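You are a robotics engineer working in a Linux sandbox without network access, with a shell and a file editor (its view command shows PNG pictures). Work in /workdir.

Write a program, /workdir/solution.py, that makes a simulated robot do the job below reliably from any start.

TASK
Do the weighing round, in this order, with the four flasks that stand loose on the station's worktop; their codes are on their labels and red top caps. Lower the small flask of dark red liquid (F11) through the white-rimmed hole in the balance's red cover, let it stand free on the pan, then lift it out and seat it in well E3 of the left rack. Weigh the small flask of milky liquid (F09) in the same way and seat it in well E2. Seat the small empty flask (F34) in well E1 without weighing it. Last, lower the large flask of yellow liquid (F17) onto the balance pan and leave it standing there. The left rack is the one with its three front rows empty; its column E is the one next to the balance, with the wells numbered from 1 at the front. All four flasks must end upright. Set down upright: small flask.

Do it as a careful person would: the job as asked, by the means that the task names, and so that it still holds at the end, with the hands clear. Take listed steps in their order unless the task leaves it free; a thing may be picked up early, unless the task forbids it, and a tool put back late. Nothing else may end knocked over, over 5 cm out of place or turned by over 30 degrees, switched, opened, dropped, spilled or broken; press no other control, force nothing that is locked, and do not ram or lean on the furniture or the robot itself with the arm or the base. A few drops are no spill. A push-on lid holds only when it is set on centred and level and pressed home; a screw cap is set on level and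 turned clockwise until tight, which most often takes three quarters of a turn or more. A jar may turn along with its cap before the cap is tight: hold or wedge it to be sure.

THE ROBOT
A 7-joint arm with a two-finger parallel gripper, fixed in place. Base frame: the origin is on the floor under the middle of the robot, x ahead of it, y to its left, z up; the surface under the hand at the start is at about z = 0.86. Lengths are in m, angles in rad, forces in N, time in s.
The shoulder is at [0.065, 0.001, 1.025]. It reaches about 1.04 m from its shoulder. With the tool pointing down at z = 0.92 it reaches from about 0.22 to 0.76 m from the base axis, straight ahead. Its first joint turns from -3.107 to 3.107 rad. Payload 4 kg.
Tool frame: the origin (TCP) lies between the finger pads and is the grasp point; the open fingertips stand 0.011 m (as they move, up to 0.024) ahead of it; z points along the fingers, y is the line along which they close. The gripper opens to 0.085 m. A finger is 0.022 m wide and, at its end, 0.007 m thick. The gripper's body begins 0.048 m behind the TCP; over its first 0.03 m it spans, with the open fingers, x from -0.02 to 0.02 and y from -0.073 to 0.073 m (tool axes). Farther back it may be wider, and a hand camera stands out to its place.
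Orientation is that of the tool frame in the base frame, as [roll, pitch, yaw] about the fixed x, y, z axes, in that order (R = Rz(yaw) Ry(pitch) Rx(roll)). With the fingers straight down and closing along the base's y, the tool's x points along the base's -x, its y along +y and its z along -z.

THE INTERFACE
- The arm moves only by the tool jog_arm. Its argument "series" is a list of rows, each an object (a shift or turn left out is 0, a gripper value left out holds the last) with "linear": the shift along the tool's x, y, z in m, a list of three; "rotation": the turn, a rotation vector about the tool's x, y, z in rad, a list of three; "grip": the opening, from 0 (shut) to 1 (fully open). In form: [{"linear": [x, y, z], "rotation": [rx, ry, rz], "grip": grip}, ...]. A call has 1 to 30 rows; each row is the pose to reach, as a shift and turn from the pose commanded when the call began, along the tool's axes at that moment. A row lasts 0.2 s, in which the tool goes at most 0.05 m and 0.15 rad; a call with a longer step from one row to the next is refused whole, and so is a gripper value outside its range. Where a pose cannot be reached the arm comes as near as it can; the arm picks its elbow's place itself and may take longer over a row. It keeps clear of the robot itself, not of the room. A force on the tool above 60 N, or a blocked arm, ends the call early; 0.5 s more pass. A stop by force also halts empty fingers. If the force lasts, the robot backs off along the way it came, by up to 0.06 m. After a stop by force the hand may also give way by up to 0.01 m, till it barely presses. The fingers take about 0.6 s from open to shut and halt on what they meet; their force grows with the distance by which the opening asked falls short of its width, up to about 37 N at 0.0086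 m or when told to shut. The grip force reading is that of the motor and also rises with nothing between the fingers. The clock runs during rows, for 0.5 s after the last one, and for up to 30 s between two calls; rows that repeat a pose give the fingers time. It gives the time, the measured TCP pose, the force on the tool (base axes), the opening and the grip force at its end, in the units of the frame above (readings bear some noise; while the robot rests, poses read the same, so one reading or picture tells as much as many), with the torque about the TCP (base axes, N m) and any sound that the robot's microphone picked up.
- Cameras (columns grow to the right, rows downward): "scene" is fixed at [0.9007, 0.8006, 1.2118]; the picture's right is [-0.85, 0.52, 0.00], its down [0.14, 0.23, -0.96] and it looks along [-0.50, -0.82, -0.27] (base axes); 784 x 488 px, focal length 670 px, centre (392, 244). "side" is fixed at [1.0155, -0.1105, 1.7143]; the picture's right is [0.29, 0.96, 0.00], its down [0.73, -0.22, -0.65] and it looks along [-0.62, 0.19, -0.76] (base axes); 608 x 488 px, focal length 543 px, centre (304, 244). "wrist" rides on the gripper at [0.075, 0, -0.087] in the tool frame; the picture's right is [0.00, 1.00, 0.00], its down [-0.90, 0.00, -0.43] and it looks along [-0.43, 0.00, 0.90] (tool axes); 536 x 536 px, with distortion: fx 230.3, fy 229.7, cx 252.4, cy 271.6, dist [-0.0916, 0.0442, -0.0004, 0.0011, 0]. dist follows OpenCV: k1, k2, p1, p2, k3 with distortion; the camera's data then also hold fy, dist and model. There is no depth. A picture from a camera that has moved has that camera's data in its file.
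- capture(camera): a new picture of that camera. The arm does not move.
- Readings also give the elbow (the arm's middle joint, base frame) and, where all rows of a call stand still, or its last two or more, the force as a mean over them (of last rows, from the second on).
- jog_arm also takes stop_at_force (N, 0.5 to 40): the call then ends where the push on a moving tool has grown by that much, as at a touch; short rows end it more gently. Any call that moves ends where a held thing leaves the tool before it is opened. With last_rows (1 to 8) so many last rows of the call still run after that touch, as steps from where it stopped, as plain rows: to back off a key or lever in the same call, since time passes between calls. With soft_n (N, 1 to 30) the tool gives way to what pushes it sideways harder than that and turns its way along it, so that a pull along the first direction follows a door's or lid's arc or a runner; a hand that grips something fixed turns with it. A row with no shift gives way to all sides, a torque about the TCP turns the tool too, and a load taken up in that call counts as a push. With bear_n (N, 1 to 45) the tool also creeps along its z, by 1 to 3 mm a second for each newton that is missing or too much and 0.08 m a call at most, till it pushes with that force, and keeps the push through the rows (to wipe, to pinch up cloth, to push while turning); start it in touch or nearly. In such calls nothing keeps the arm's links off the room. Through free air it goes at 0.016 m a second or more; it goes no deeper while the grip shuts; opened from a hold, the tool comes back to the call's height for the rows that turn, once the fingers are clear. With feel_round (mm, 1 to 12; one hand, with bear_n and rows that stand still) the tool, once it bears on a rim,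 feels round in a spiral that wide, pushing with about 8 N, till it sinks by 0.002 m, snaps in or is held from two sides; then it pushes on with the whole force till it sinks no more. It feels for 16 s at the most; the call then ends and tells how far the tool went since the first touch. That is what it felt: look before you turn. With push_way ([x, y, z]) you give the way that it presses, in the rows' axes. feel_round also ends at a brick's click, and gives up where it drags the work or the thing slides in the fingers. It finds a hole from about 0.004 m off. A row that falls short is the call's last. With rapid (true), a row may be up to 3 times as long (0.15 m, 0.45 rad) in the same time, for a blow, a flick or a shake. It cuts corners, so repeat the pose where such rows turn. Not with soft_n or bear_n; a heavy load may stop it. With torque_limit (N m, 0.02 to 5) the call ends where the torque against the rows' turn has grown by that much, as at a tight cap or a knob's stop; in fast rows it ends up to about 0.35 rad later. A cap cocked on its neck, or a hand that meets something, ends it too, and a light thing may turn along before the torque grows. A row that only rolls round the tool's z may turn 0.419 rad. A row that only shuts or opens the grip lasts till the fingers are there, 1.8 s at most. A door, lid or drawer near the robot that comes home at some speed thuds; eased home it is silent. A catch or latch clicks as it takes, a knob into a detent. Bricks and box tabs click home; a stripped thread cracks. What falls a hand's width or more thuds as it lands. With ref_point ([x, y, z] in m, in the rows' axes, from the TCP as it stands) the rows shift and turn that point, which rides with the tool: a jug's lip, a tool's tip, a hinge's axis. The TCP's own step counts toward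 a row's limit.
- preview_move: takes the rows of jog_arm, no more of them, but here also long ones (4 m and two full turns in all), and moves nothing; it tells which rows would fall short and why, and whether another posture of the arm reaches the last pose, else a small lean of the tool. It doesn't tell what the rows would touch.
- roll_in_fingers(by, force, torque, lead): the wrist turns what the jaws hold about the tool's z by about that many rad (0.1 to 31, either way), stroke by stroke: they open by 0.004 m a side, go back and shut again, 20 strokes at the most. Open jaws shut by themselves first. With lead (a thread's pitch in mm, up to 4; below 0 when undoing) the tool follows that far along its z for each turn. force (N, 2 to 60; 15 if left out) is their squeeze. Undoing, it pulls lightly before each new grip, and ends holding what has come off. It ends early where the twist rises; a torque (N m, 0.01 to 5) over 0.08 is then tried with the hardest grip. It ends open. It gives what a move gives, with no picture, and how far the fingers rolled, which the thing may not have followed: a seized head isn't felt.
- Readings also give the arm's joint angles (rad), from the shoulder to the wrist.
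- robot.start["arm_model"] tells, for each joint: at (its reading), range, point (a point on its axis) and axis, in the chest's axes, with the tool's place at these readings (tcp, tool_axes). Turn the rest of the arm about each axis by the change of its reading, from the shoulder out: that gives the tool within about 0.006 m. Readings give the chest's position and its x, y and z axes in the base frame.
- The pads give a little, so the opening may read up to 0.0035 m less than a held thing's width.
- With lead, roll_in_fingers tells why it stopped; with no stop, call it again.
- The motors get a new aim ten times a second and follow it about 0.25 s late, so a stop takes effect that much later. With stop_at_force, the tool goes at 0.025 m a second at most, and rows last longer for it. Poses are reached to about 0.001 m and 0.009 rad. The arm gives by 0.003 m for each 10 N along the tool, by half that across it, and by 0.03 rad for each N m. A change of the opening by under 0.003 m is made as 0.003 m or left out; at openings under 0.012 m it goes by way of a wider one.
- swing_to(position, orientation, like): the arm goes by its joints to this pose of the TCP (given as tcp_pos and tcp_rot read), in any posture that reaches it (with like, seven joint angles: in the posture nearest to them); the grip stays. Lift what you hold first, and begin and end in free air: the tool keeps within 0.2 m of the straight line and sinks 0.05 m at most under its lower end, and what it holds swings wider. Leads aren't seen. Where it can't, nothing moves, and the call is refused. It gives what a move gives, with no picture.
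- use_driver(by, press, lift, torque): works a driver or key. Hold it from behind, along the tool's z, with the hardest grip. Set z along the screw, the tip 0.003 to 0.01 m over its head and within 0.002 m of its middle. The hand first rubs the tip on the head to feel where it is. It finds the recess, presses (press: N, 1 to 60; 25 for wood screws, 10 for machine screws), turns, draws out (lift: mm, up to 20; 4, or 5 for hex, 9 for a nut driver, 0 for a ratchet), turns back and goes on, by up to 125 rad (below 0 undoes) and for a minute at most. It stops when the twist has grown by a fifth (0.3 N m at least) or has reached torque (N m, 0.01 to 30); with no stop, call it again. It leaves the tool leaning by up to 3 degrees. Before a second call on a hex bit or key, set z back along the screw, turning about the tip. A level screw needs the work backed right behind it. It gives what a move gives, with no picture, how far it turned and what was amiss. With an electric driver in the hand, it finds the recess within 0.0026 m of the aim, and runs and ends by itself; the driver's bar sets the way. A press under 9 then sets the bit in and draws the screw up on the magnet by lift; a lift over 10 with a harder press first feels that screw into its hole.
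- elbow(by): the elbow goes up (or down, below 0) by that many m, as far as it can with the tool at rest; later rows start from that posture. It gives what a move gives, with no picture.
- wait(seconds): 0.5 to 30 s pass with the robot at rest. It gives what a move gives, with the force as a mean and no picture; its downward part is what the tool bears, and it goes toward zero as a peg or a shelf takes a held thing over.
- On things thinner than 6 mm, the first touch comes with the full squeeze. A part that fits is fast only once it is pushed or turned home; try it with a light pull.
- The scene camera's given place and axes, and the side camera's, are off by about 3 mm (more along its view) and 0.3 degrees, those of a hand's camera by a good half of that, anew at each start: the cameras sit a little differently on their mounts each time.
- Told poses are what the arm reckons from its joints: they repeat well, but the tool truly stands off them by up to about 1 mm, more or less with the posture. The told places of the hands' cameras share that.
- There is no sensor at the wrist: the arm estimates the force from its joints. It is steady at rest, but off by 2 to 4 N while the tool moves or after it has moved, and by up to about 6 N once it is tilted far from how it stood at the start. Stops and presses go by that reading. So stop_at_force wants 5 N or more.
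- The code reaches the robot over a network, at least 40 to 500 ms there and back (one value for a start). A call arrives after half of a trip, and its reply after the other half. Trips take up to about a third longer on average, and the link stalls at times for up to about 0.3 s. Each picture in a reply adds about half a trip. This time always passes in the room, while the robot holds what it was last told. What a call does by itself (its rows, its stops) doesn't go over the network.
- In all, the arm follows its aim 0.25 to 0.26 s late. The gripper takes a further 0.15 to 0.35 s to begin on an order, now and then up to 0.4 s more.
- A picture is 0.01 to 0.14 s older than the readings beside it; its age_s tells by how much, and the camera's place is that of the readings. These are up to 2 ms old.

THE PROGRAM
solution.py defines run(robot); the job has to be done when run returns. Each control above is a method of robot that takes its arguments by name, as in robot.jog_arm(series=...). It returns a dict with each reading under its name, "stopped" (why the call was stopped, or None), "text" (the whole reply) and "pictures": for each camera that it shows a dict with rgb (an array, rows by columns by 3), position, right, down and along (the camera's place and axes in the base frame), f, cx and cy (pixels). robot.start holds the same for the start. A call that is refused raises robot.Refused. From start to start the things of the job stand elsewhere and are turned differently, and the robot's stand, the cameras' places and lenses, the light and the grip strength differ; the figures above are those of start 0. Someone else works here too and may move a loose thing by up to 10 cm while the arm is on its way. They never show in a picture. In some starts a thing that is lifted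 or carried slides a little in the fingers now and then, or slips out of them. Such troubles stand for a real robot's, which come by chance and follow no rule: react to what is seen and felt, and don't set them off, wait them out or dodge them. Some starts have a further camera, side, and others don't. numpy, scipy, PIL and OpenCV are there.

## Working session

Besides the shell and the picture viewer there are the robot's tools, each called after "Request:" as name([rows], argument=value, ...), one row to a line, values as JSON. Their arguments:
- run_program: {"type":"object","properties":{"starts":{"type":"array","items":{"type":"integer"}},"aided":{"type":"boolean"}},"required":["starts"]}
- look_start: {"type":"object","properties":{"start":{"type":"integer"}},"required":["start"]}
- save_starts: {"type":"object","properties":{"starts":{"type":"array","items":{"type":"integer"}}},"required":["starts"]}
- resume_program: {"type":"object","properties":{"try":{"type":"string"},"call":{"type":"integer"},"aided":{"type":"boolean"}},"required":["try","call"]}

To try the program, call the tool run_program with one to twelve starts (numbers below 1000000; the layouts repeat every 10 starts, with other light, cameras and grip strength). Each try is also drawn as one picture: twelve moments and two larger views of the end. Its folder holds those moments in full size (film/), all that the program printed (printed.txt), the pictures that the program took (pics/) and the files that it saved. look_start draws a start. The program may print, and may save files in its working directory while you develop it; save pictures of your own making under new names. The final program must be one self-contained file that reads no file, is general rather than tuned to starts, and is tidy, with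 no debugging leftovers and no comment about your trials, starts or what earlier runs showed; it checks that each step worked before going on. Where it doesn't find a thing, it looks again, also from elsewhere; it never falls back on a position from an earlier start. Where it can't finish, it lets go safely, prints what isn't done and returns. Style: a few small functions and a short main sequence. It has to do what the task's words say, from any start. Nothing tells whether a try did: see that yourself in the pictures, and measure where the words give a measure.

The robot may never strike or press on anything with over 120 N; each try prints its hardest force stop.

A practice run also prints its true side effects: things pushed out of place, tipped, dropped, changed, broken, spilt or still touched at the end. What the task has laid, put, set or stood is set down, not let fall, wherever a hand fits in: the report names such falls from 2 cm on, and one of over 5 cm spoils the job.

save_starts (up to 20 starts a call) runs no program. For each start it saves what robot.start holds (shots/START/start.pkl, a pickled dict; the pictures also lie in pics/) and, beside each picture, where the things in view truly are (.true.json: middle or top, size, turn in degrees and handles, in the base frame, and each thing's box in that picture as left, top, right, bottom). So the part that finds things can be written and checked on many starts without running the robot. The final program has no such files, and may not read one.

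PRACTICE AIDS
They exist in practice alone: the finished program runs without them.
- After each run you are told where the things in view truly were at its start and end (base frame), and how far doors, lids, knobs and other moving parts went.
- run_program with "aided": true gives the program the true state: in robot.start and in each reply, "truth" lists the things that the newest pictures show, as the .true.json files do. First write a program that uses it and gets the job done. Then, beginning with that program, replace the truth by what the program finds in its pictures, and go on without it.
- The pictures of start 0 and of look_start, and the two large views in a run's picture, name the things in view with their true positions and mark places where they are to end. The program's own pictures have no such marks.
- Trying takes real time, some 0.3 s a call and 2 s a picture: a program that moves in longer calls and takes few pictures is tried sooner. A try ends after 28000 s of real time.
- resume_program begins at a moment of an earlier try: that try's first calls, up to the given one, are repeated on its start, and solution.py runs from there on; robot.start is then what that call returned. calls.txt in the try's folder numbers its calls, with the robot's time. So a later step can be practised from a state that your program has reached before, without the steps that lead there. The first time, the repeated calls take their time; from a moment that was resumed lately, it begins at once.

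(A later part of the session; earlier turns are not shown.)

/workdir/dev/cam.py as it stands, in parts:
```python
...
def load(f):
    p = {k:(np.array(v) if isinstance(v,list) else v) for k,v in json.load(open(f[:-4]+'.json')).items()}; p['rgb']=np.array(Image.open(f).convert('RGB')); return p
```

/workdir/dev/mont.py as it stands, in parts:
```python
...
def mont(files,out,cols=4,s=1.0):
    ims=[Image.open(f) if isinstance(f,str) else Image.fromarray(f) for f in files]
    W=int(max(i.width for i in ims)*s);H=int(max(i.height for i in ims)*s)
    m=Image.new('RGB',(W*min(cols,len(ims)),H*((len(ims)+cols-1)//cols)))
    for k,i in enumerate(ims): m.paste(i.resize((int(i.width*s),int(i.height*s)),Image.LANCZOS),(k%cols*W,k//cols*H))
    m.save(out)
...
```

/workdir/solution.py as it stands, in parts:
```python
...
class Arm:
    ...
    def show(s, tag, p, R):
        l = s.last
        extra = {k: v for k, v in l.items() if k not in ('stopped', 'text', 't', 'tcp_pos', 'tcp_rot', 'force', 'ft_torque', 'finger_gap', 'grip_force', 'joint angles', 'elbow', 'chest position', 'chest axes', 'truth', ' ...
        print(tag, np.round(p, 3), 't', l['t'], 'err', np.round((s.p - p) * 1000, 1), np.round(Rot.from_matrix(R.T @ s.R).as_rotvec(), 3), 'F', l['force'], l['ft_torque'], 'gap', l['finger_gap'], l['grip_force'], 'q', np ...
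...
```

View /workdir/my/a.png

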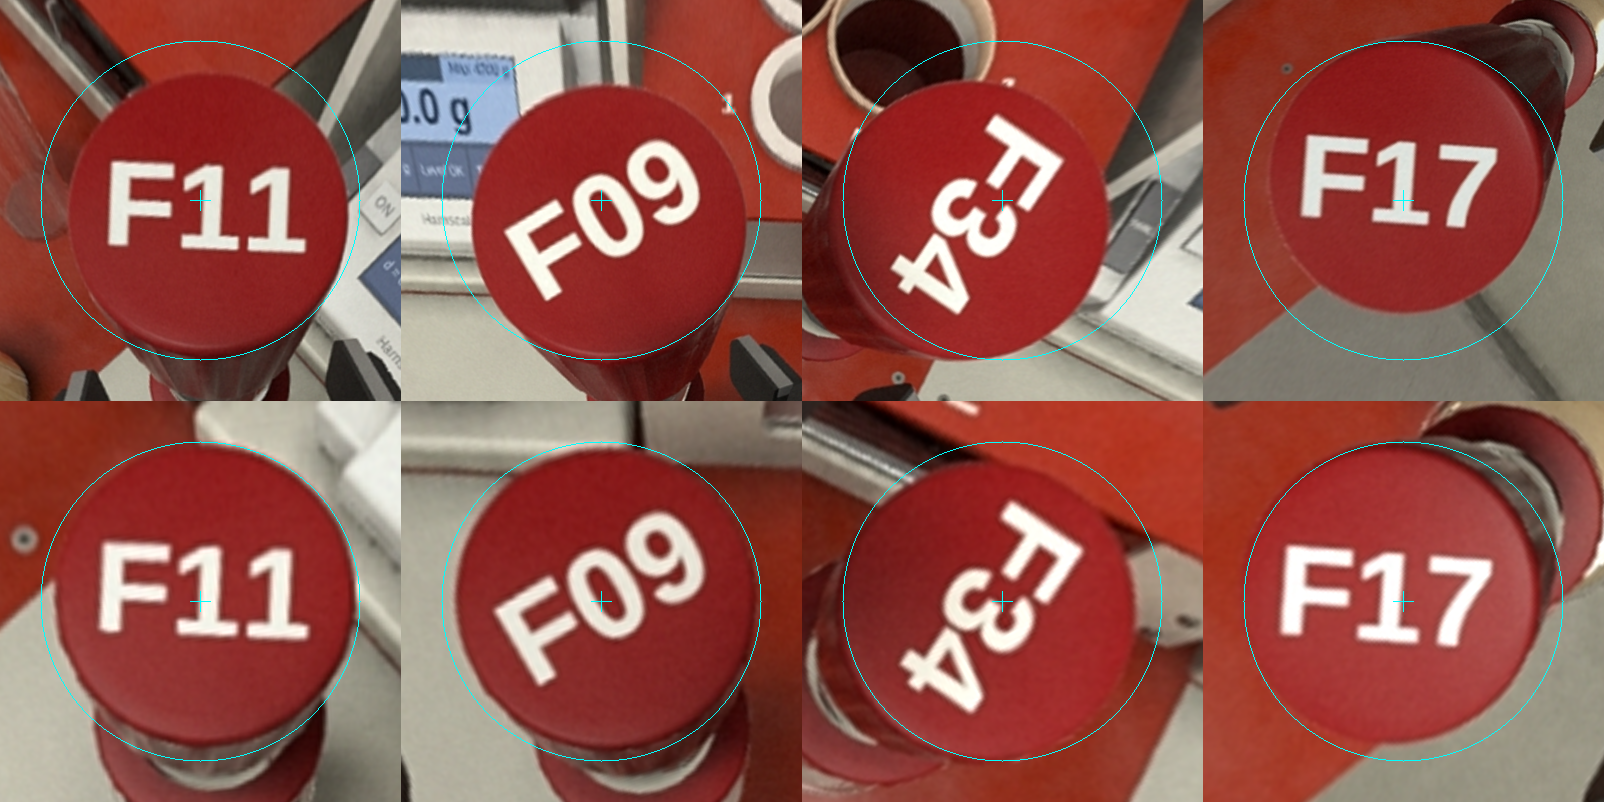

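```bash
cd /workdir; mkdir -p src; cat > src/10_head.py <<'E'
"""Weighing round: F11 and F09 by way of the balance into the rack, F34 into the rack, F17 onto the pan.

The hand camera finds the station and reads the codes on the top caps. Each flask is taken by its
screw cap with the hand slanted, so that the camera looks down on the code all the while.
"""
from dataclasses import dataclass

import cv2
import numpy as np
from scipy.ndimage import gaussian_filter1d, map_coordinates
from scipy.optimize import least_squares
from scipy.spatial.transform import Rotation

# The station, in its own frame: origin under the balance's hole, x to the back, y to the left.
WORKTOP_Z, WELL_FLOOR_Z, RING_Z, PAN_Z, RIM_Z = 0.86, 0.893, 0.9435, 0.961, 1.019
WORKTOP_FRONT, RACK_FRONT, WORKTOP_HALF = -0.50, -0.243, 0.80
RIM_HALF, RING_RADIUS, WELL_PITCH = 0.0515, 0.0435, 0.089
WELL_E1 = np.array([-0.158, 0.292])
E
cat > src/20_view.py <<'E'


def wrap(angle):
    return (angle + np.pi) % (2 * np.pi) - np.pi


def level(angle):
    """Level unit vector(s) at that azimuth."""
    return np.stack([np.cos(angle), np.sin(angle), np.zeros_like(angle)], axis=-1)


def turn(rotvec):
    return Rotation.from_rotvec(rotvec).as_matrix()


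def grid(xs, ys, z):
    """Points of a level plane; rows go with x, columns with y."""
    return np.stack(np.broadcast_arrays(xs[:, None], ys[None, :], z), axis=-1)


class View:
    """A picture of the hand camera. mount corrects its told place (3 values) and axes (3 values)."""

    def __init__(self, picture, mount):
        self.lens = picture
        rgb = np.asarray(picture["rgb"], np.float32)
        self.rgb = rgb
        self.white = np.ascontiguousarray(rgb[..., 1])
        self.red = (rgb[..., 0] - rgb[..., 1:].max(axis=-1)) / (rgb[..., 0] + 40)
        self.remount(mount)

    def remount(self, mount):
        axes = np.column_stack([self.lens[key] for key in ("right", "down", "along")])
        self.position = self.lens["position"] + axes @ mount[:3]
        self.axes = axes @ turn(mount[3:])

    def project(self, points):
        local = (points - self.position) @ self.axes
        depth = np.maximum(local[..., 2], 1e-3)
        x, y = np.clip(local[..., 0] / depth, -3, 3), np.clip(local[..., 1] / depth, -3, 3)
        k1, k2, p1, p2, k3 = self.lens.get("dist", np.zeros(5))
        r2 = x * x + y * y
        radial = 1 + r2 * (k1 + r2 * (k2 + r2 * k3))
        u = x * radial + 2 * p1 * x * y + p2 * (r2 + 2 * x * x)
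        v = y * radial + 2 * p2 * x * y + p1 * (r2 + 2 * y * y)
        return np.stack([self.lens["cx"] - 0.5 + self.lens["f"] * u,
                         self.lens["cy"] - 0.5 + self.lens.get("fy", self.lens["f"]) * v], axis=-1)

    def sample(self, image, points):
        """What the image shows at a 2-d array of points; 0 outside the picture."""
        return cv2.remap(image, self.project(points).astype(np.float32), None, cv2.INTER_LINEAR)

    def past_hand(self):
        """Mask of the part of the picture that the open hand leaves free."""
        rows, columns = np.indices(self.red.shape)
        x, y = (columns - self.lens["cx"]) / self.lens["f"], (rows - self.lens["cy"]) / self.lens["f"]
        return ((y < 0.13) | ((y < 0.6) & (np.abs(x) < 0.32))).astype(np.float32)
E
cat > src/30_station.py <<'E'


@dataclass
class Station:
    x: float
    y: float
    yaw: float

    def to_base(self, points):
        return np.asarray(points) @ turn([0, 0, self.yaw]).T + [self.x, self.y, 0]

    def from_base(self, points):
        return (np.asarray(points) - [self.x, self.y, 0]) @ turn([0, 0, self.yaw])


def front_wells(columns):
    return [WELL_E1 + WELL_PITCH * np.array([row, column]) for row in range(3) for column in range(columns)]


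def station_plan(xs, ys):
    """The station from above, level by level: above 0 where it is red, below 0 where it is not."""
    x, y = np.meshgrid(xs, ys, indexing="ij")
    worktop, rack, cover = np.zeros((3,) + x.shape, np.float32)
    worktop[x < RACK_FRONT - 0.03] = -0.3
    worktop[(x < RACK_FRONT - 0.03) & (x > WORKTOP_FRONT) & (np.abs(y) > 0.15)] = 0.3
    rack[(x > RACK_FRONT) & (x < 0.06) & (y > 0.2)] = 1
    for well in front_wells(5):
        rack[np.hypot(x - well[0], y - well[1]) < RING_RADIUS] = -1
    cover[(np.abs(x) < 0.115) & (np.abs(y) < 0.143)] = 1
    cover[np.maximum(np.abs(x), np.abs(y)) < RIM_HALF] = -3
    return {WORKTOP_Z: worktop, RING_Z: rack, RIM_Z: cover}


def rough_station(views, cell=0.005):
    """Slides and turns the station's plan over the red parts of the pictures."""
    xs, ys, span = np.arange(-0.56, 0.12, cell), np.arange(-0.4, 0.65, cell), np.arange(-1.2, 1.2, cell)
    plan = station_plan(xs, ys)
    seen = {}
    for z in plan:
        plane = grid(span, span, z)
        red = sum(v.sample(np.clip((v.red - 0.3) * 8, -1, 1) * v.past_hand(), plane) for v in views)
        seen[z] = red / np.maximum(1, sum(v.sample(v.past_hand(), plane) for v in views))
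    found = []
    for degrees in range(-100, 101):
        spin = cv2.getRotationMatrix2D((-span[0] / cell,) * 2, -degrees, 1)
        score = sum(cv2.matchTemplate(cv2.warpAffine(seen[z], spin, seen[z].shape), plan[z], cv2.TM_CCORR)
                    for z in plan)
        row, column = np.unravel_index(score.argmax(), score.shape)
        x, y, _ = turn([0, 0, np.radians(degrees)]) @ [span[row] - xs[0], span[column] - ys[0], 0]
        found.append((score.max(), x, y, np.radians(degrees)))
    return Station(*max(found)[1:])


def station_edges():
    """Points and outward normals on the outer edges of the hole's rim and of the wells' rings."""
    edges = [(RIM_HALF * level(a) + along * level(a + np.pi / 2) + [0, 0, RIM_Z], level(a))
             for a in np.arange(4) * np.pi / 2 for along in np.linspace(-0.035, 0.035, 25)]
    edges += [(np.r_[well, RING_Z] + RING_RADIUS * level(a), level(a))
              for well in front_wells(3) for a in np.arange(24) * np.pi / 12]
    return np.array(edges).transpose(1, 0, 2)


def find_edges(view, starts, ends):
    """The pixel on each short line where white gives way to red, and whether it clearly does."""
    steps = np.linspace(0, 1, 61)
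    lines = starts[:, None] + steps[:, None] * (ends - starts)[:, None]
    fall = -gaussian_filter1d(view.sample(view.white, lines), 2, axis=1, order=1)
    at = fall.argmax(axis=1)
    points = lines[np.arange(len(lines)), at]
    outward = (ends - starts) / np.linalg.norm(ends - starts, axis=1, keepdims=True)
    sides = np.stack([points - 0.0015 * outward, points + 0.003 * outward])
    inside, outside = view.sample(view.red, sides)
    clear = (at > 2) & (at < 58) & (outside > 0.2) & (outside > inside + 0.1)
    return view.project(points), clear & (view.sample(view.past_hand(), sides).min(axis=0) == 1)


def fit_station(views, station):
    """Fits station and camera mount to the edges. Also tells the lesser share of rim and of rings that fit."""
    points, normals = station_edges()
    mount_spread = np.array([0.002, 0.002, 0.004, 0.004, 0.004, 0.004])

    def misses(state, matches):
        place, result = Station(*state[:3]), []
        for view, (pixels, clear) in zip(views, matches):
            view.remount(state[3:])
            model = view.project(place.to_base(points))
            across = view.project(place.to_base(points + 0.001 * normals)) - model
            result.append(clear * np.sum((pixels - model) * across, axis=1) / np.linalg.norm(across, axis=1).clip(1e-6))
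        return np.array(result)

    state = np.r_[station.x, station.y, station.yaw, np.zeros(6)]
    for reach in (0.010, 0.006, 0.004, 0.003):
        place, matches = Station(*state[:3]), []
        for view in views:
            view.remount(state[3:])
            matches.append(find_edges(view, *(place.to_base(points + s * reach * normals) for s in (-1, 1))))
        state = least_squares(lambda s: np.r_[np.arctan(misses(s, matches).ravel()), 2 * s[3:] / mount_spread],
                              state, x_scale=0.002, max_nfev=30).x
    fits = (np.abs(misses(state, matches)) < 1) & np.array([clear for _, clear in matches])
    on_rim = points[:, 2] == RIM_Z
    share = min(fits[:, part].mean(axis=1).max() for part in (on_rim, ~on_rim))
    return Station(*state[:3]), state[3:], share
E
cat > dev/t_station.py <<'E'
import pickle,time,glob
exec(''.join(open(f).read() for f in sorted(glob.glob('src/[123]*.py'))))
np.set_printoptions(precision=4,suppress=True,linewidth=200)
P=pickle.load(open('runs/002_start10/pics.pkl','rb'))
V=[View(p,np.zeros(6)) for p in P[:14]]
t=time.time(); s=rough_station([V[2]]); print(s,time.time()-t)
for idx in ([2,5,9,10],[2,4,8],range(1,14)):
    t=time.time(); print(fit_station([V[i] for i in idx],s),time.time()-t)
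# free model
views=V[1:14]; st,m,_=fit_station(views,s)
pts,nr=station_edges(); rim=pts[:,2]==RIM_Z
M=[find_edges(v,st.to_base(pts-0.003*nr),st.to_base(pts+0.003*nr)) for v in views]
def f(x,ret=False):
    p=pts+np.where(rim[:,None],x[9]*nr+[0,0,x[10]],x[11]*nr+[x[13],x[14],x[12]]); pl=Station(*x[:3]); o=[]
    for v,(px,c) in zip(views,M):
        v.remount(x[3:9]); a=v.project(pl.to_base(p)); n=v.project(pl.to_base(p+0.001*nr))-a
        o.append((np.sum((px-a)*n,1)/np.linalg.norm(n,axis=1).clip(1e-6))[c])
    if ret: return o
    return np.r_[np.arctan(np.concatenate(o)),x[3:9]/0.004]
x=least_squares(f,np.r_[st.x,st.y,st.yaw,m,np.zeros(6)],x_scale=0.002).x; print(x); print([(len(o),o.std().round(2)) for o in f(x,True) if len(o)])
for i in range(20):
    S=pickle.load(open(f'shots/{i}/start.pkl','rb')); 
    if i in(4,6,14,5): print(i,rough_station([View(S['pictures']['wrist'],np.zeros(6))]))
E
python3 dev/t_station.py
```

```text
Station(x=np.float64(0.7499999999999705), y=np.float64(-0.010000000000016773), yaw=np.float64(0.0)) 1.626997947692871
(Station(x=np.float64(0.7501249804699749), y=np.float64(-0.007925909180090762), yaw=np.float64(0.002464979080822896)), array([-0.0023,  0.0003, -0.0003, -0.0012,  0.0008, -0.004 ]), np.float64(0.6759259259259259)) 0.3531496524810791
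(Station(x=np.float64(0.7500904045888107), y=np.float64(-0.008778684882080197), yaw=np.float64(0.0018616270670095494)), array([-0.0013, -0.0004, -0.0009, -0.0024,  0.0007, -0.0026]), np.float64(0.7268518518518519)) 0.2716207504272461
(Station(x=np.float64(0.7498743484979967), y=np.float64(-0.007880472920231531), yaw=np.float64(0.002214878490155678)), array([-0.002 ,  0.0001, -0.0007, -0.0018, -0.0006, -0.0036]), np.float64(0.75)) 0.963404655456543
[ 0.7502 -0.0079  0.0014 -0.0018 -0.0012 -0.0037 -0.0031 -0.0013 -0.0032 -0.0002  0.0029  0.0007  0.0043 -0.0004  0.0003]
[(159, np.float64(0.28)), (262, np.float64(0.28)), (268, np.float64(0.25)), (96, np.float64(0.28)), (225, np.float64(0.26)), (230, np.float64(0.26)), (117, np.float64(0.3)), (109, np.float64(0.24)), (222, np.float64(0.3)), (99, np.float64(0.21)), (75, np.float64(0.26)), (100, np.float64(0.27)), (100, np.float64(0.23))]
4 Station(x=np.float64(0.4914392129246184), y=np.float64(-0.4985102807365078), yaw=np.float64(-0.7853981633974483))
5 Station(x=np.float64(0.7999999999999694), y=np.float64(-0.00500000000001688), yaw=np.float64(0.0))
6 Station(x=np.float64(0.6948941481336632), y=np.float64(-0.01212942247392853), yaw=np.float64(-0.017453292519943295))
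14 Station(x=np.float64(0.4829109746183695), y=np.float64(-0.4928711703813659), yaw=np.float64(-0.8028514559173916))
```

```bash
cd /workdir; sed -i 's/0.893, 0.9435, 0.961, 1.019/0.893, 0.948, 0.961, 1.022/; s/0.0515, 0.0435, 0.089/0.0513, 0.0442, 0.089/' src/10_head.py
cat > dev/m4.py <<'E'
import pickle,time,glob,sys
sys.path.insert(0,'dev'); from mont import mont
exec(''.join(open(f).read() for f in sorted(glob.glob('src/[123]*.py'))))
np.set_printoptions(precision=4,suppress=True,linewidth=200)
P=pickle.load(open('runs/003_start10/pics.pkl','rb'))
M=np.array([-0.0018,-0.0012,-0.0037,-0.0031,-0.0013,-0.0032])
o=[];G={}
for k,a0 in [('F11',-2),('F09',31),('F34',-122),('F17',-3)]:
  for tag in ['mid','around']:
    p=[p for p in P if p['tag']==k+' '+tag][0]; v=View(p,M)
    h=[p for p in P if p['tag']==k+' hover'][0]
    t=min([t for t in h['truth'] if t['name']=='vent cap'],key=lambda t:np.linalg.norm(t['centre'][:2]-p['tcp'][:2]))
    c=np.r_[t['centre'][:2],t['foot_top_z'][1]]; a=np.radians(t['yaw']-135+a0)
    az=np.arctan2(p['R'][1,2],p['R'][0,2]); an=az+np.radians(np.arange(-105,106,2.)); r=np.arange(0.0135,0.0185,0.00005)
    L=c+level(an)[:,None]*r[None,:,None]; s=v.sample(v.rgb,L); g=np.linalg.norm(gaussian_filter1d(s,3,axis=1,order=1),axis=2); e=L[np.arange(len(an)),g.argmax(1)]
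    x=least_squares(lambda x:(np.linalg.norm(e[:,:2]-x[:2],axis=1)-x[2])*1e4,np.r_[c[:2],0.016],loss='cauchy',x_scale=0.001).x
    c2=np.r_[x[:2],c[2]]; g=np.arange(-400,401)*5e-5*x[2]/0.0158
    def img(a): return v.sample(v.rgb,c2+g[None,:,None]*level(a-np.pi/2)-g[:,None,None]*level(a))
    def mask(im):
        m=im[...,1]; yy,xx=np.indices(m.shape); d=np.hypot(yy-400,xx-400)<270
        return ((m>(np.percentile(m[d],50)+np.percentile(m[d],95))/2)&d).astype(np.uint8)
    das=np.radians(np.arange(-5,5,0.1)); sc=[]
    for da in das:
        m=mask(img(a+da)).astype(float); sc.append((np.diff(gaussian_filter1d(m.sum(0),2))**2).sum()+(np.diff(gaussian_filter1d(m.sum(1),2))**2).sum())
    a+=das[np.argmax(sc)]; im=img(a).astype(np.uint8); m=mask(im)
    n,lab,st,_=cv2.connectedComponentsWithStats(m); order=sorted([i for i in range(1,n) if st[i,4]>500],key=lambda i:st[i,0])
    print(k,tag,(x[:2]-c[:2])*1000,round(x[2]*1000,2),round(np.degrees(wrap(a-np.radians(t['yaw']))),1),[((st[i,:2]-400.5)/20).round(2).tolist()+(st[i,2:4]/20).tolist() for i in order])
    if tag=='around':
        for ch,i in zip(k,order):
            cs,_=cv2.findContours((cv2.GaussianBlur((lab==i).astype(np.float32),(0,0),1)>0.35).astype(np.uint8),cv2.RETR_CCOMP,cv2.CHAIN_APPROX_NONE)
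            ps=[cv2.approxPolyDP(q,3.2,True) for q in cs]; cv2.polylines(im,ps,True,(0,255,255),1)
            G.setdefault(ch,[' '.join('%d,%d'%(round((q[0][0]-st[i,0])/2),round((400-q[0][1])/2)) for q in pp) for pp in ps])
        cv2.circle(im,(400,400),316,(0,255,255),1); o.append(im[60:740,60:740])
for k,v in G.items(): print(k,v)
mont(o,'my/a.png',4,0.65)
E
python3 dev/m4.py
```

```text
F11 mid [-0.4781  1.1532] 15.8 -137.3 [[-10.88, -5.12, 6.95, 9.35], [-2.78, -5.18, 6.3, 9.3], [4.58, -5.12, 6.3, 9.3]]
F11 around [-0.4551  1.0697] 15.58 -137.1 [[-11.18, -5.52, 7.1, 9.45], [-2.92, -5.48, 6.45, 9.4], [4.58, -5.52, 6.5, 9.45]]
F09 mid [-0.0055  1.19  ] 15.82 -103.8 [[-10.72, -5.12, 7.0, 9.4], [-3.02, -5.28, 6.6, 9.65], [4.38, -5.28, 6.65, 9.65]]
F09 around [-0.4291  1.4549] 15.57 -103.5 [[-10.78, -5.52, 7.1, 9.45], [-2.88, -5.68, 6.65, 9.8], [4.68, -5.68, 6.75, 9.8]]
F34 mid [-0.7196  2.1747] 15.86 100.7 [[-11.22, -4.68, 7.0, 9.2], [-3.68, -4.82, 6.6, 9.5], [3.42, -4.68, 7.25, 9.15]]
F34 around [-1.8892  2.184 ] 16.44 100.9 [[-11.98, -4.42, 6.7, 8.8], [-4.78, -4.58, 6.45, 9.15], [2.12, -4.42, 6.95, 8.8]]
F17 mid [-0.1919  0.6191] 15.77 -138.9 [[-11.28, -4.28, 7.0, 9.3], [-3.18, -4.28, 6.35, 9.3], [3.88, -4.28, 6.55, 9.35]]
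F17 around [-0.259   0.7489] 15.36 -138.9 [[-11.88, -4.08, 7.2, 9.45], [-3.52, -4.08, 6.5, 9.5], [3.72, -4.08, 6.65, 9.5]]
F ['68,54 1,54 0,-36 2,-39 20,-38 21,-11 24,-6 68,-4 69,8 67,12 24,12 22,14 22,35 24,38 68,38 70,41']
1 ['24,54 0,38 2,26 18,34 22,34 22,-22 19,-24 1,-25 0,-36 2,-39 62,-38 62,-24 44,-24 42,-20 42,52 40,54']
0 ['29,56 13,50 5,39 0,21 0,-6 5,-24 12,-34 26,-40 40,-40 54,-34 62,-20 66,-2 66,24 63,36 55,49 42,56', '31,40 38,39 42,34 46,17 44,-14 42,-19 34,-24 24,-20 20,-4 22,30 24,34']
9 ['40,56 25,56 14,52 6,46 0,34 1,12 12,-2 24,-6 46,-2 44,-14 36,-24 28,-24 20,-16 2,-19 4,-26 9,-34 24,-41 40,-40 52,-34 59,-27 66,-10 67,20 64,36 54,50', '32,40 44,33 46,22 44,14 34,8 26,10 20,22 23,34']
3 ['25,46 14,42 8,36 2,22 18,19 26,28 32,30 40,26 42,21 41,14 36,10 23,8 22,-4 40,-10 44,-16 44,-22 40,-28 33,-30 24,-28 17,-17 2,-18 0,-24 6,-36 12,-40 24,-45 41,-45 55,-40 63,-28 63,-11 60,-6 49,2 60,12 62,26 57,37 52,42 40,46']
4 ['38,44 2,-10 0,-24 2,-26 37,-26 40,-30 40,-43 56,-43 57,-29 60,-26 69,-24 69,-14 58,-10 57,43', '39,20 40,-10 37,-12 20,-12 18,-10']
7 ['64,40 0,39 2,24 41,24 44,22 28,-4 18,-25 14,-41 16,-54 28,-54 35,-52 42,-16 66,26']
```

View /workdir/my/a.png

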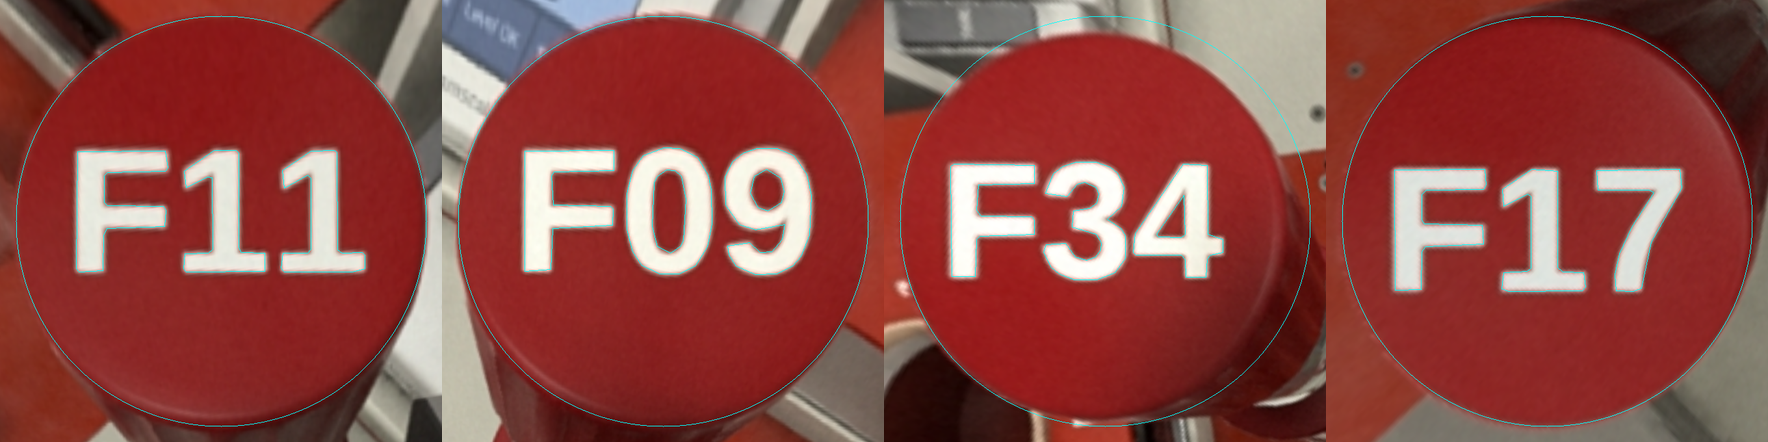

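```bash
cd /workdir; cat >> src/10_head.py <<'E'

# A flask, from its foot up.
PORT_HEIGHT, GRIP_HEIGHT, FLASK_HEIGHT = 0.09, 0.149, 0.23
BODY_RADIUS = {"F11": 0.029, "F09": 0.029, "F34": 0.029, "F17": 0.0375}
PORT_STANDOFF = 0.014

# Outlines of the caps' lettering, in 0.1 mm from each letter's origin.
GLYPHS = {
    "F": ["0,0 0,93 69,93 69,78 21,78 21,49 67,49 67,34 21,34 21,0"],
    "0": ["31,94 17,88 9,76 5,60 5,33 10,15 17,5 31,-1 45,-1 58,5 66,17 70,35 70,60 66,77 58,88 45,94",
          "37,80 47,74 51,56 50,27 46,17 38,13 29,18 24,35 25,66 29,75"],
    "1": ["8,0 8,14 31,14 31,76 9,63 9,78 32,93 50,93 50,14 71,14 71,0"],
    "3": ["29,94 18,90 10,83 5,69 23,67 29,76 37,79 46,75 49,68 47,60 41,56 28,55 28,40 45,37 50,30 50,22 "
          "46,16 38,14 28,17 22,27 3,26 9,9 17,3 29,-1 47,-1 61,4 70,17 70,34 66,41 55,48 66,58 68,73 63,85 "
          "57,90 45,94"],
    "4": ["44,0 44,19 2,19 2,33 41,93 62,93 62,33 74,33 74,19 62,19 62,0", "44,33 44,73 19,33"],
    "7": ["6,93 6,78 51,78 36,55 25,28 21,0 40,0 44,28 54,53 70,78 70,93"],
    "9": ["44,94 30,94 19,91 11,84 5,72 6,51 16,37 29,33 42,35 51,41 49,24 41,14 32,13 25,22 7,20 14,5 "
          "28,-1 44,-1 56,5 63,13 70,30 70,60 67,75 58,89", "36,80 47,74 50,61 47,52 38,47 28,50 24,62 27,75"],
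}
E
cat > src/35_caps.py <<'E'


@dataclass
class Cap:
    """A flask's top face: x runs along its code, z is the flask's axis. match is 1 for a perfect likeness."""
    code: str
    top: np.ndarray
    axes: np.ndarray
    match: float = 0.0


@lru_cache(maxsize=None)
def lettering(code, blur):
    """The code as on its cap, at 0.1 mm a pixel with the cap's middle at (200, 200); rows go with y."""
    shapes = [np.array([point.split(",") for point in outline.split()], np.int32) + [left, 154]
              for letter, left in zip(code, (90, 162, 236)) for outline in GLYPHS[letter]]
    return cv2.GaussianBlur(cv2.fillPoly(np.zeros((401, 401), np.float32), shapes, 1), (0, 0), blur)


def lettering_at(code, points, blur):
    pixels = (200 + points[..., :2] * 1e4).astype(np.float32)
    return cv2.remap(lettering(code, max(1, round(blur * 1e4))), pixels, None, cv2.INTER_LINEAR)


def fit_cap(view, cap, may_lean=False):
    """Shifts and turns a guessed cap until its lettering lies on that in the picture."""
    pixel = np.linalg.norm(cap.top - view.position) / view.lens["f"]
    ticks = np.arange(-0.0135, 0.0135, max(0.00025, pixel / 2))
    face = grid(ticks, ticks, 0.0)
    face = face[(np.linalg.norm(face, axis=-1) < 0.0135) & (np.abs(face[..., 1]) < 0.009)]
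    x, y = face[:, :2].T * 100
    shading = np.linalg.qr(np.column_stack([np.ones_like(x), x, y, x * x, x * y, y * y]))[0]

    def pattern(values):
        values = values - shading @ (shading.T @ values)
        return values / (np.linalg.norm(values) + 1e-6)

    def moved(step):
        lean = step[4:] if may_lean else (0, 0)
        return cap.top + step[:3], turn([*lean, step[3]]) @ cap.axes

    def misses(step, image, model):
        top, axes = moved(step)
        pixels = view.project(top + face @ axes.T)
        return pattern(map_coordinates(image, pixels.T[::-1], output=float, order=1, mode="nearest")) - model

    step = np.zeros(6 if may_lean else 4)
    for soften in (max(0.4, 0.0007 / pixel), 0.4):
        model = pattern(lettering_at(cap.code, face[None], pixel * np.hypot(soften, 0.8))[0])
        fit = least_squares(misses, step, x_scale=[0.001, 0.001, 0.003, 0.1, 0.1, 0.1][:len(step)], max_nfev=20,
                            args=(cv2.GaussianBlur(view.white, (0, 0), soften), model))
        step = fit.x
    return Cap(cap.code, *moved(step), match=1 - fit.cost)


def spot_caps(view, middle, reach, codes=tuple(BODY_RADIUS), cell=0.001):
    """The upright caps that the picture shows round a point and at about its height."""
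    ticks, patch = np.arange(-reach - 0.016, reach + 0.016, cell), np.arange(-11, 12) * cell
    plane = middle + grid(ticks, ticks, 0.0)
    pixel = (view.position[2] - middle[2]) / view.lens["f"]
    white = view.sample(cv2.GaussianBlur(view.white, (0, 0), max(0.3, 0.6 * cell / pixel)), plane)
    disc = cv2.circle(np.zeros((31, 31), np.float32), (15, 15), 13, 1, 2)
    red_round = cv2.filter2D(np.float32(view.sample(view.red, plane) > 0.12), -1, disc / disc.sum()) > 0.8
    angles, blur = np.radians(np.arange(0, 360, 10)), max(0.7 * cell, 0.9 * pixel)
    likeness, best_angle = {}, {}
    for code in codes:
        models = [lettering_at(code, grid(patch, patch, 0.0) @ turn([0, 0, angle]), blur) for angle in angles]
        scores = np.array([cv2.matchTemplate(white, model, cv2.TM_CCOEFF_NORMED) for model in models])
        likeness[code], best_angle[code] = np.pad(scores.max(axis=0), 11), np.pad(scores.argmax(axis=0), 11)
    left, caps = np.max(list(likeness.values()), axis=0) * red_round, []
    while left.max() > 0.6 and len(caps) < 12:
        spot = np.unravel_index(left.argmax(), left.shape)
        left[np.linalg.norm(plane - plane[spot], axis=-1) < 0.025] = 0
        fits = [fit_cap(view, Cap(code, plane[spot], turn([0, 0, angles[best_angle[code][spot]]]))) for code in codes]
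        caps.append(max(fits, key=lambda cap: cap.match))
    return caps


def port_bearing(view, cap):
    """The angle from the cap's x to the flask's side port, which shows as a dark red knob."""
    angles, ticks = np.radians(np.arange(0, 360, 5)), np.linspace(-0.005, 0.005, 5)
    ports = (BODY_RADIUS[cap.code] + PORT_STANDOFF) * level(angles) + [0, 0, PORT_HEIGHT - FLASK_HEIGHT]
    red, green, _ = view.sample(view.rgb, cap.top + (ports[:, None] + grid(ticks, ticks, 0.0).reshape(-1, 3)) @ cap.axes.T).T
    return angles[np.mean((red > 1.6 * green + 5) / (green + 10), axis=0).argmax()]
E
sed -i 's/^from dataclasses import dataclass/from dataclasses import dataclass\nfrom functools import lru_cache/' src/10_head.py
cat > dev/t_caps.py <<'E'
import pickle,time,glob,sys
exec(''.join(open(f).read() for f in sorted(glob.glob('src/[123]*.py'))))
np.set_printoptions(precision=4,suppress=True,linewidth=200)
P=pickle.load(open('runs/003_start10/pics.pkl','rb'))
M=np.array([-0.0018,-0.0012,-0.0037,-0.0031,-0.0013,-0.0032])
def yaw(c): return np.degrees(np.arctan2(c.axes[1,0],c.axes[0,0]))
for p in P[:3]:
    v=View(p,M); t=time.time(); cs=spot_caps(v,np.r_[v.position[:2],1.09],0.33); print('t',time.time()-t)
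    for c in cs: print('  ',c.code,c.top,round(c.match,3),round(yaw(c)), 'flask yaw',round(np.degrees(wrap(np.radians(yaw(c)+90)+port_bearing(v,c)))))
for p in P[3:]:
    k,_,tag=p['tag'].partition(' ')
    if p['cam']!='wrist' or k in('F09','F34'):continue
    v=View(p,M); t=time.time()
    z=1.09 if tag in('high','hover','mid') else p['tcp'][2]+0.081
    if tag=='left':continue
    for c in spot_caps(v,np.r_[p['tcp'][:2],z],0.015):
        if tag in('high','hover','mid'): print(p['tag'],c.code,c.top,round(c.match,3),[round(fit_cap(v,Cap(o,c.top,c.axes)).match,3) for o in BODY_RADIUS],round(np.degrees(wrap(np.radians(yaw(c)+90)+port_bearing(v,c)))))
        else:
            c=fit_cap(v,c,True); print(p['tag'],c.code,((c.top-p['tcp'])@p['R']*1000).round(2),np.degrees(np.arcsin(c.axes[:,2]@p['R']))[1:].round(2),round(c.match,3),round(time.time()-t,2))
E
python3 dev/t_caps.py
```

```text
t 3.3680031299591064
   F09 [ 0.375  -0.1783  1.0965] 0.961 -56 flask yaw 24
   F11 [ 0.5905 -0.3663  1.1189] 0.881 -100 flask yaw 140
   F11 [ 0.5829 -0.4501  1.1263] 0.818 -103 flask yaw 132
   F09 [ 0.4597 -0.3758  1.0552] 0.436 93 flask yaw 128
   F09 [ 0.4536 -0.4283  1.0729] 0.402 93 flask yaw 53
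   F34 [ 0.4737 -0.4206  1.0142] 0.462 94 flask yaw 49
   F09 [ 0.4575 -0.4734  1.062 ] 0.429 93 flask yaw 38
   F09 [ 0.4912 -0.243   0.9748] 0.477 93 flask yaw 138
   F09 [ 0.4599 -0.5392  1.0522] 0.472 -86 flask yaw 129
   F09 [ 0.5872 -0.7455  0.8868] 0.554 2 flask yaw -123
   F09 [ 0.6327 -0.7334  0.9022] 0.494 3 flask yaw 153
   F17 [ 0.5294 -0.7014  0.8973] 0.46 -113 flask yaw 162
t 2.8426742553710938
   F34 [0.4353 0.2765 1.0931] 0.954 173 flask yaw 163
   F09 [ 0.377  -0.1737  1.0986] 0.96 -56 flask yaw 139
   F11 [0.421  0.0371 1.0853] 0.982 -44 flask yaw -179
   F09 [0.4307 0.1905 1.0501] 0.408 108 flask yaw 113
   F17 [ 0.4759 -0.2622  1.0668] 0.434 56 flask yaw 36
   F09 [0.4608 0.1784 1.1133] 0.477 -88 flask yaw 162
   F09 [0.4744 0.1972 1.1311] 0.464 -6 flask yaw 144
   F09 [0.5547 0.1731 1.1628] 0.524 127 flask yaw 167
   F34 [ 0.6408 -0.1393  1.1053] 0.527 19 flask yaw -56
   F09 [0.5106 0.1088 1.0925] 0.551 -175 flask yaw -170
   F09 [ 0.6503 -0.2948  1.0701] 0.451 47 flask yaw -28
   F34 [0.5672 0.4929 0.3782] 0.485 -86 flask yaw -171
t 2.881294012069702
   F34 [0.434  0.2812 1.0876] 0.976 172 flask yaw 162
   F17 [0.2979 0.1923 1.0868] 0.959 -132 flask yaw 103
   F11 [0.4198 0.0396 1.0921] 0.965 -45 flask yaw -175
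   F09 [0.4505 0.4901 1.0732] 0.454 92 flask yaw 37
   F09 [0.4445 0.3037 1.0938] 0.508 -89 flask yaw 61
   F09 [0.4554 0.2566 1.0675] 0.48 100 flask yaw 155
   F34 [0.437  0.542  1.1336] 0.444 91 flask yaw -29
   F09 [0.4223 0.3063 0.9772] 0.574 -17 flask yaw 108
   F09 [0.5594 0.3893 1.1352] 0.446 54 flask yaw 24
   F11 [0.5204 0.338  1.1118] 0.396 -106 flask yaw 124
   F09 [0.5154 0.3237 1.0846] 0.414 4 flask yaw -1
   F17 [0.495  0.3834 1.1083] 0.399 -173 flask yaw 82
F11 high F11 [0.421  0.0363 1.0864] 0.979 [np.float64(0.979), np.float64(0.673), np.float64(0.784), np.float64(0.868)] -174
F11 hover F11 [0.4211 0.0361 1.087 ] 0.993 [np.float64(0.993), np.float64(0.65), np.float64(0.746), np.float64(0.869)] 126
F11 mid F11 [0.4211 0.0365 1.0877] 0.994 [np.float64(0.994), np.float64(0.63), np.float64(0.695), np.float64(0.848)] 96
F11 around F11 [ 65.65  -0.45 -44.39] [  0.1  -33.67] 0.996 0.7
F11 gripped F11 [ 65.32  -1.34 -43.73] [  0.01 -33.75] 0.996 0.48
F11 held F11 [ 65.28  -1.7  -44.22] [  0.04 -33.75] 0.99 0.42
F11 down F11 [ 65.16  -1.82 -44.59] [  0.01 -33.7 ] 0.991 0.6
F11 free F11 [ 65.49  -0.84 -43.82] [  0.21 -33.48] 0.993 0.47
F11 gripped F11 [ 65.63  -1.65 -43.35] [  0.12 -33.47] 0.993 0.53
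F11 held F11 [ 65.38  -1.63 -43.35] [  0.15 -33.43] 0.995 0.49
F11 down F11 [ 66.02  -1.43 -42.74] [  0.12 -33.44] 0.996 0.66
F11 free F11 [ 66.03  -0.24 -42.85] [  0.28 -33.34] 0.996 0.47
F17 high F17 [0.2985 0.1942 1.0898] 0.983 [np.float64(0.877), np.float64(0.645), np.float64(0.716), np.float64(0.983)] 98
F17 high F09 [0.3215 0.1829 1.0526] 0.402 [np.float64(0.266), np.float64(0.403), np.float64(0.316), np.float64(0.338)] 124
F17 hover F17 [0.2987 0.1945 1.0906] 0.991 [np.float64(0.868), np.float64(0.609), np.float64(0.675), np.float64(0.991)] 93
F17 mid F17 [0.2986 0.1944 1.0922] 0.992 [np.float64(0.852), np.float64(0.574), np.float64(0.631), np.float64(0.992)] 98
F17 around F17 [ 69.47  -1.59 -45.17] [ -1.53 -34.75] 0.995 0.53
F17 gripped F17 [ 69.11  -0.83 -44.76] [ -1.31 -34.79] 0.995 0.47
F17 held F17 [ 68.47  -2.19 -45.22] [ -1.39 -34.79] 0.995 0.5
F17 down F17 [ 68.97  -1.96 -45.44] [ -1.4  -34.68] 0.995 0.64
F17 free F17 [ 67.43  -1.19 -46.52] [ -1.19 -35.17] 0.994 0.64
```

```bash
cd /workdir; python3 - <<'E'
import re
h=open('src/10_head.py').read()
h=h.replace('''WELL_E1 = np.array([-0.158, 0.292])
''','''WELL_E1, RIGHT_WELL_A1 = np.array([-0.158, 0.292]), np.array([-0.158, -0.267])
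''').replace('''PORT_STANDOFF = 0.014
''','''PORT_STANDOFF = 0.014
SURE_MATCH = 0.9

# How far the fingers point below level, and the open hand as balls (x, y, z, radius) in the tool frame.
GRIP_DIP, HOVER_DIP, SURVEY_DIP = np.radians([35, 50, 70])
HAND = np.array([(0, side * y, z, radius) for side in (-1, 1) for y, z, radius in
                 [(0.047, 0, 0.016), (0.05, -0.025, 0.018), (0.055, -0.05, 0.022), (0.052, -0.075, 0.024)]]
                + [(0, 0, -back, 0.046) for back in np.arange(0.11, 0.33, 0.03)])
HOVER_HEIGHT = FLASK_HEIGHT + 0.05

# Heights of a carried flask's foot: over every other flask, and over the balance's cover.
HIGH_CARRY_Z, LOW_CARRY_Z = WELL_FLOOR_Z + FLASK_HEIGHT + 0.025, RIM_Z + 0.035
''')
open('src/10_head.py','w').write(h)
v=open('src/20_view.py').read()
v=v.replace('''def grid(xs''','''def frame(axes, origin):
    return np.vstack([np.column_stack([axes, origin]), [0, 0, 0, 1]])


def at_height(point, z):
    return np.array([point[0], point[1], z])


def apart(a, b):
    """Level distance of two points."""
    return np.hypot(a[0] - b[0], a[1] - b[1])


def grid(xs''').replace('''

def wrap''','''

class Trouble(Exception):
    """The job cannot go on."""


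class Slipped(Exception):
    """The flask has left the fingers."""


def wrap''',1).replace('''        rgb = np.asarray(picture["rgb"], np.float32)
        self.rgb = rgb
''','''        self.told = frame(np.column_stack([picture[key] for key in ("right", "down", "along")]), picture["position"])
        self.rgb = rgb = np.asarray(picture["rgb"], np.float32)
''').replace('''        axes = np.column_stack([self.lens[key] for key in ("right", "down", "along")])
        self.position = self.lens["position"] + axes @ mount[:3]
        self.axes = axes @ turn(mount[3:])
''','''        pose = self.told @ frame(turn(mount[3:]), mount[:3])
        self.position, self.axes = pose[:3, 3], pose[:3, :3]
''')
open('src/20_view.py','w').write(v)
s=open('src/30_station.py').read()
s=s.replace('''@ turn([0, 0, self.yaw])


def front''','''@ turn([0, 0, self.yaw])

    def seat(self, name):
        """Where a flask's foot belongs on the pan or in a well of column E."""
        if name == "pan":
            return self.to_base([0, 0, PAN_Z])
        return self.to_base([*front_wells(1)[int(name[1]) - 1], WELL_FLOOR_Z])

    def on_worktop(self, point):
        x, y, _ = self.from_base(point)
        return WORKTOP_FRONT - 0.02 < x < RACK_FRONT and abs(y) < WORKTOP_HALF

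    def obstacles(self):
        """Balls on the balance's cover and on the tops of whatever flasks the racks may hold."""
        cover = grid(np.linspace(-0.13, 0.11, 9), np.linspace(-0.135, 0.165, 11), RIM_Z - 0.02).reshape(-1, 3)
        steps, z = WELL_PITCH * np.arange(6), WELL_FLOOR_Z + FLASK_HEIGHT - 0.012
        left = grid(WELL_E1[0] + steps[3:], WELL_E1[1] + steps[:5], z).reshape(-1, 3)
        right = grid(RIGHT_WELL_A1[0] + steps, RIGHT_WELL_A1[1] - steps[:5], z).reshape(-1, 3)
        return np.insert(self.to_base(np.vstack([cover, left, right])), 3, 0.02, axis=1)


def front''')
open('src/30_station.py','w').write(s)
c=open('src/35_caps.py').read()
c=c[:c.index('    left, caps = np.max')]+'''    left, caps = np.max(list(likeness.values()), axis=0) * red_round, []
    for _ in range(12):
        spot = np.unravel_index(left.argmax(), left.shape)
        if left[spot] < 0.55:
            break
        left[np.linalg.norm(plane - plane[spot], axis=-1) < 0.025] = 0
        fits = [fit_cap(view, Cap(code, plane[spot], turn([0, 0, angles[best_angle[code][spot]]]))) for code in codes]
        caps.append(max(fits, key=lambda cap: cap.match))
    return [cap for cap in caps if cap.match > SURE_MATCH and abs(cap.top[2] - middle[2]) < 0.03]


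def standing_flask(view, cap, floor):
    """The frame of the flask under a cap: origin at its foot, x toward its side port, a dark red knob."""
    angles, ticks = np.radians(np.arange(0, 360, 5)), np.linspace(-0.005, 0.005, 5)
    ports = at_height(cap.top, floor + PORT_HEIGHT) + (BODY_RADIUS[cap.code] + PORT_STANDOFF) * level(angles)
    red, green, _ = view.sample(view.rgb, ports[:, None] + grid(ticks, ticks, 0.0).reshape(-1, 3)).T
    angle = angles[np.mean((red > 1.6 * green + 5) / (green + 10), axis=0).argmax()]
    return Flask(cap.code, frame(turn([0, 0, angle]), at_height(cap.top, floor)))
'''
c=c.replace('''    match: float = 0.0
''','''    match: float = 0.0


@dataclass
class Flask:
    code: str
    pose: np.ndarray

    @property
    def foot(self):
        return self.pose[:3, 3]

    def balls(self):
        """Its top cap, screw cap and side port as balls."""
        port = [BODY_RADIUS[self.code] + PORT_STANDOFF, 0, PORT_HEIGHT, 0.011]
        return carried(np.array([[0, 0, FLASK_HEIGHT - 0.01, 0.02], [0, 0, GRIP_HEIGHT, 0.026], port]), self.pose)


def carried(balls, pose):
    return np.column_stack([balls[:, :3] @ pose[:3, :3].T + pose[:3, 3], balls[:, 3]])
''')
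open('src/35_caps.py','w').write(c)
E
cat > src/40_arm.py <<'E'


def hand_pose(point, heading, dip):
    """The tool at a point, its fingers along an azimuth and dipped below level, the camera on top."""
    return frame(turn([0, 0, heading]) @ turn([0, np.pi / 2 + dip, 0]) @ turn([0, 0, np.pi]), point)


def heading_of(pose):
    return np.arctan2(pose[0, 1], -pose[1, 1])


def step_between(a, b):
    """Shift and turn from pose a to pose b, along a's axes."""
    step = np.linalg.solve(a, b)
    return step[:3, 3], Rotation.from_matrix(step[:3, :3]).as_rotvec()


def line(a, b, stride=0.03):
    """Poses along the straight way from a to b, a left out."""
    shift, spin = step_between(a, b)
    count = int(max(np.linalg.norm(shift) / stride, np.linalg.norm(spin) / 0.12)) + 1
    return [a @ frame(turn(spin * k / count), shift * k / count) for k in range(1, count + 1)]


class Arm:
    """The robot's controls in terms of tool poses in the base frame."""

    def __init__(self, robot):
        self.robot, self.mount = robot, np.zeros(6)
        self.read(robot.start)
        self.tool_in_camera = np.linalg.solve(View(robot.start["pictures"]["wrist"], self.mount).told, self.pose)
        model = robot.start["arm_model"]
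        joints = np.array(model["point"])
        self.shoulder = np.add(robot.start["chest position"], at_height(joints[0], joints[1, 2]))
        self.links = np.linalg.norm(np.diff([*joints[1::2], model["tcp"]], axis=0), axis=1)

    def read(self, reply):
        self.pose = frame(Rotation.from_euler("xyz", reply["tcp_rot"]).as_matrix(), reply["tcp_pos"])
        self.gap, self.elbow_z = reply["finger_gap"], reply["elbow"][2]
        return not reply["stopped"]

    def look(self):
        view = View(self.robot.capture(camera="wrist")["pictures"]["wrist"], self.mount)
        self.pose = view.told @ self.tool_in_camera
        return view

    def grip(self, opening):
        self.read(self.robot.jog_arm(series=[{"grip": opening}] * 2))

    def wait(self, seconds):
        self.read(self.robot.wait(seconds=seconds))

    def is_at(self, pose, within):
        shift, spin = step_between(self.pose, pose)
        return np.linalg.norm(shift) < within and np.linalg.norm(spin) < 8 * within

    def follow(self, poses, **options):
        """Goes through the poses; False if the robot stopped on the way."""
        for first in range(0, len(poses), 30):
            part = poses[first:first + 30]
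            if first and not self.is_at(poses[first - 1], 0.008):
                break
            rows = [dict(zip(("linear", "rotation"), np.array(step_between(self.pose, pose)).tolist())) for pose in part]
            if not self.read(self.robot.jog_arm(series=rows, **options)):
                return False
        return True

    def wrist(self, pose):
        return pose[:3, 3] - self.links[2] * pose[:3, 2] - self.shoulder

    def posture(self, pose):
        """The joint angles that give a pose with the elbow at its highest."""
        upper, fore, _ = self.links
        wrist = self.wrist(pose)
        bearing, distance = np.arctan2(wrist[1], wrist[0]), np.linalg.norm(wrist)
        bend = np.arccos(np.clip((distance ** 2 - upper ** 2 - fore ** 2) / (2 * upper * fore), -1, 1))
        lean = np.arccos(wrist[2] / distance) - np.arctan2(fore * np.sin(bend), upper + fore * np.cos(bend))
        forearm = Rotation.from_euler("ZY", [bearing, lean + bend])
        roll, pitch, spin = (forearm.inv() * Rotation.from_matrix(pose[:3, :3])).as_euler("ZYZ")
        return np.array([bearing, lean, 0, bend, -roll, pitch, wrap(np.pi - spin)])

    def strain(self, pose):
        """How far a pose takes the joints out of the range in which they move easily."""
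        angles = self.posture(pose)
        easy = np.clip(angles, [-1.6, -0.12, 0, 0.55, -2.4, 0.5, -2.6], [1.3, 0.95, 0, 2.3, 2.4, 1.85, 2.6])
        return np.abs(angles - easy).sum()

    def arc(self, a, b):
        """Poses from a to b that take the wrist round the shoulder, never across it."""
        def polar(pose):
            x, y, z = self.wrist(pose)
            return np.array([np.arctan2(y, x), np.hypot(x, y), z, wrap(heading_of(pose) - np.arctan2(y, x))])

        def between(share):
            bearing, radius, z, offset = polar(a) + share * (polar(b) - polar(a))
            axes = turn([0, 0, bearing + offset]) @ first @ turn(share * tilt)
            return frame(axes, self.shoulder + radius * level(bearing) + [0, 0, z] + self.links[2] * axes[:, 2])

        first, last = (turn([0, 0, -heading_of(pose)]) @ pose[:3, :3] for pose in (a, b))
        tilt = Rotation.from_matrix(first.T @ last).as_rotvec()
        probes = [between(share) for share in np.linspace(0, 1, 21)]
        sizes = np.linalg.norm([step_between(*pair) for pair in zip(probes, probes[1:])], axis=-1)
        count = int(20 * (sizes / [0.035, 0.12]).max()) + 1
        return [between(k / count) for k in range(1, count + 1)]

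    def travel(self, goal, height):
        """Up to a height of the tool, round to over the goal and down to it; False if stopped on the way."""
        def lifted(pose):
            return frame(pose[:3, :3], at_height(pose[:3, 3], max(pose[2, 3], height)))

        for _ in range(3):
            up, over = lifted(self.pose), lifted(goal)
            if not self.follow(line(self.pose, up) + self.arc(up, over) + line(over, goal)):
                return False
            sag = self.shoulder[2] + self.links[0] * np.cos(self.posture(self.pose)[1]) - self.elbow_z
            if sag > 0.05 or not self.is_at(goal, 0.01):
                self.read(self.robot.elbow(by=float(max(sag, 0.02))))
            if self.is_at(goal, 0.01):
                return True
        raise Trouble("the arm does not reach")

    def swing(self, goal):
        """Goes to a pose by the joints, ending with the elbow up."""
        return self.read(self.robot.swing_to(position=goal[:3, 3].tolist(), like=self.posture(goal).tolist(),
                                             orientation=Rotation.from_matrix(goal[:3, :3]).as_euler("xyz").tolist()))

    def survey_pose(self, bearing):
        return hand_pose(at_height(self.shoulder + 0.365 * level(bearing), WORKTOP_Z + 0.45), bearing, SURVEY_DIP)
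E
cat > src/50_job.py <<'E'


def room(balls, obstacles):
    """The least gap between balls that come straight down and the obstacles."""
    offsets = balls[:, None, :3] - obstacles[None, :, :3]
    offsets[..., 2] = np.maximum(offsets[..., 2], 0)
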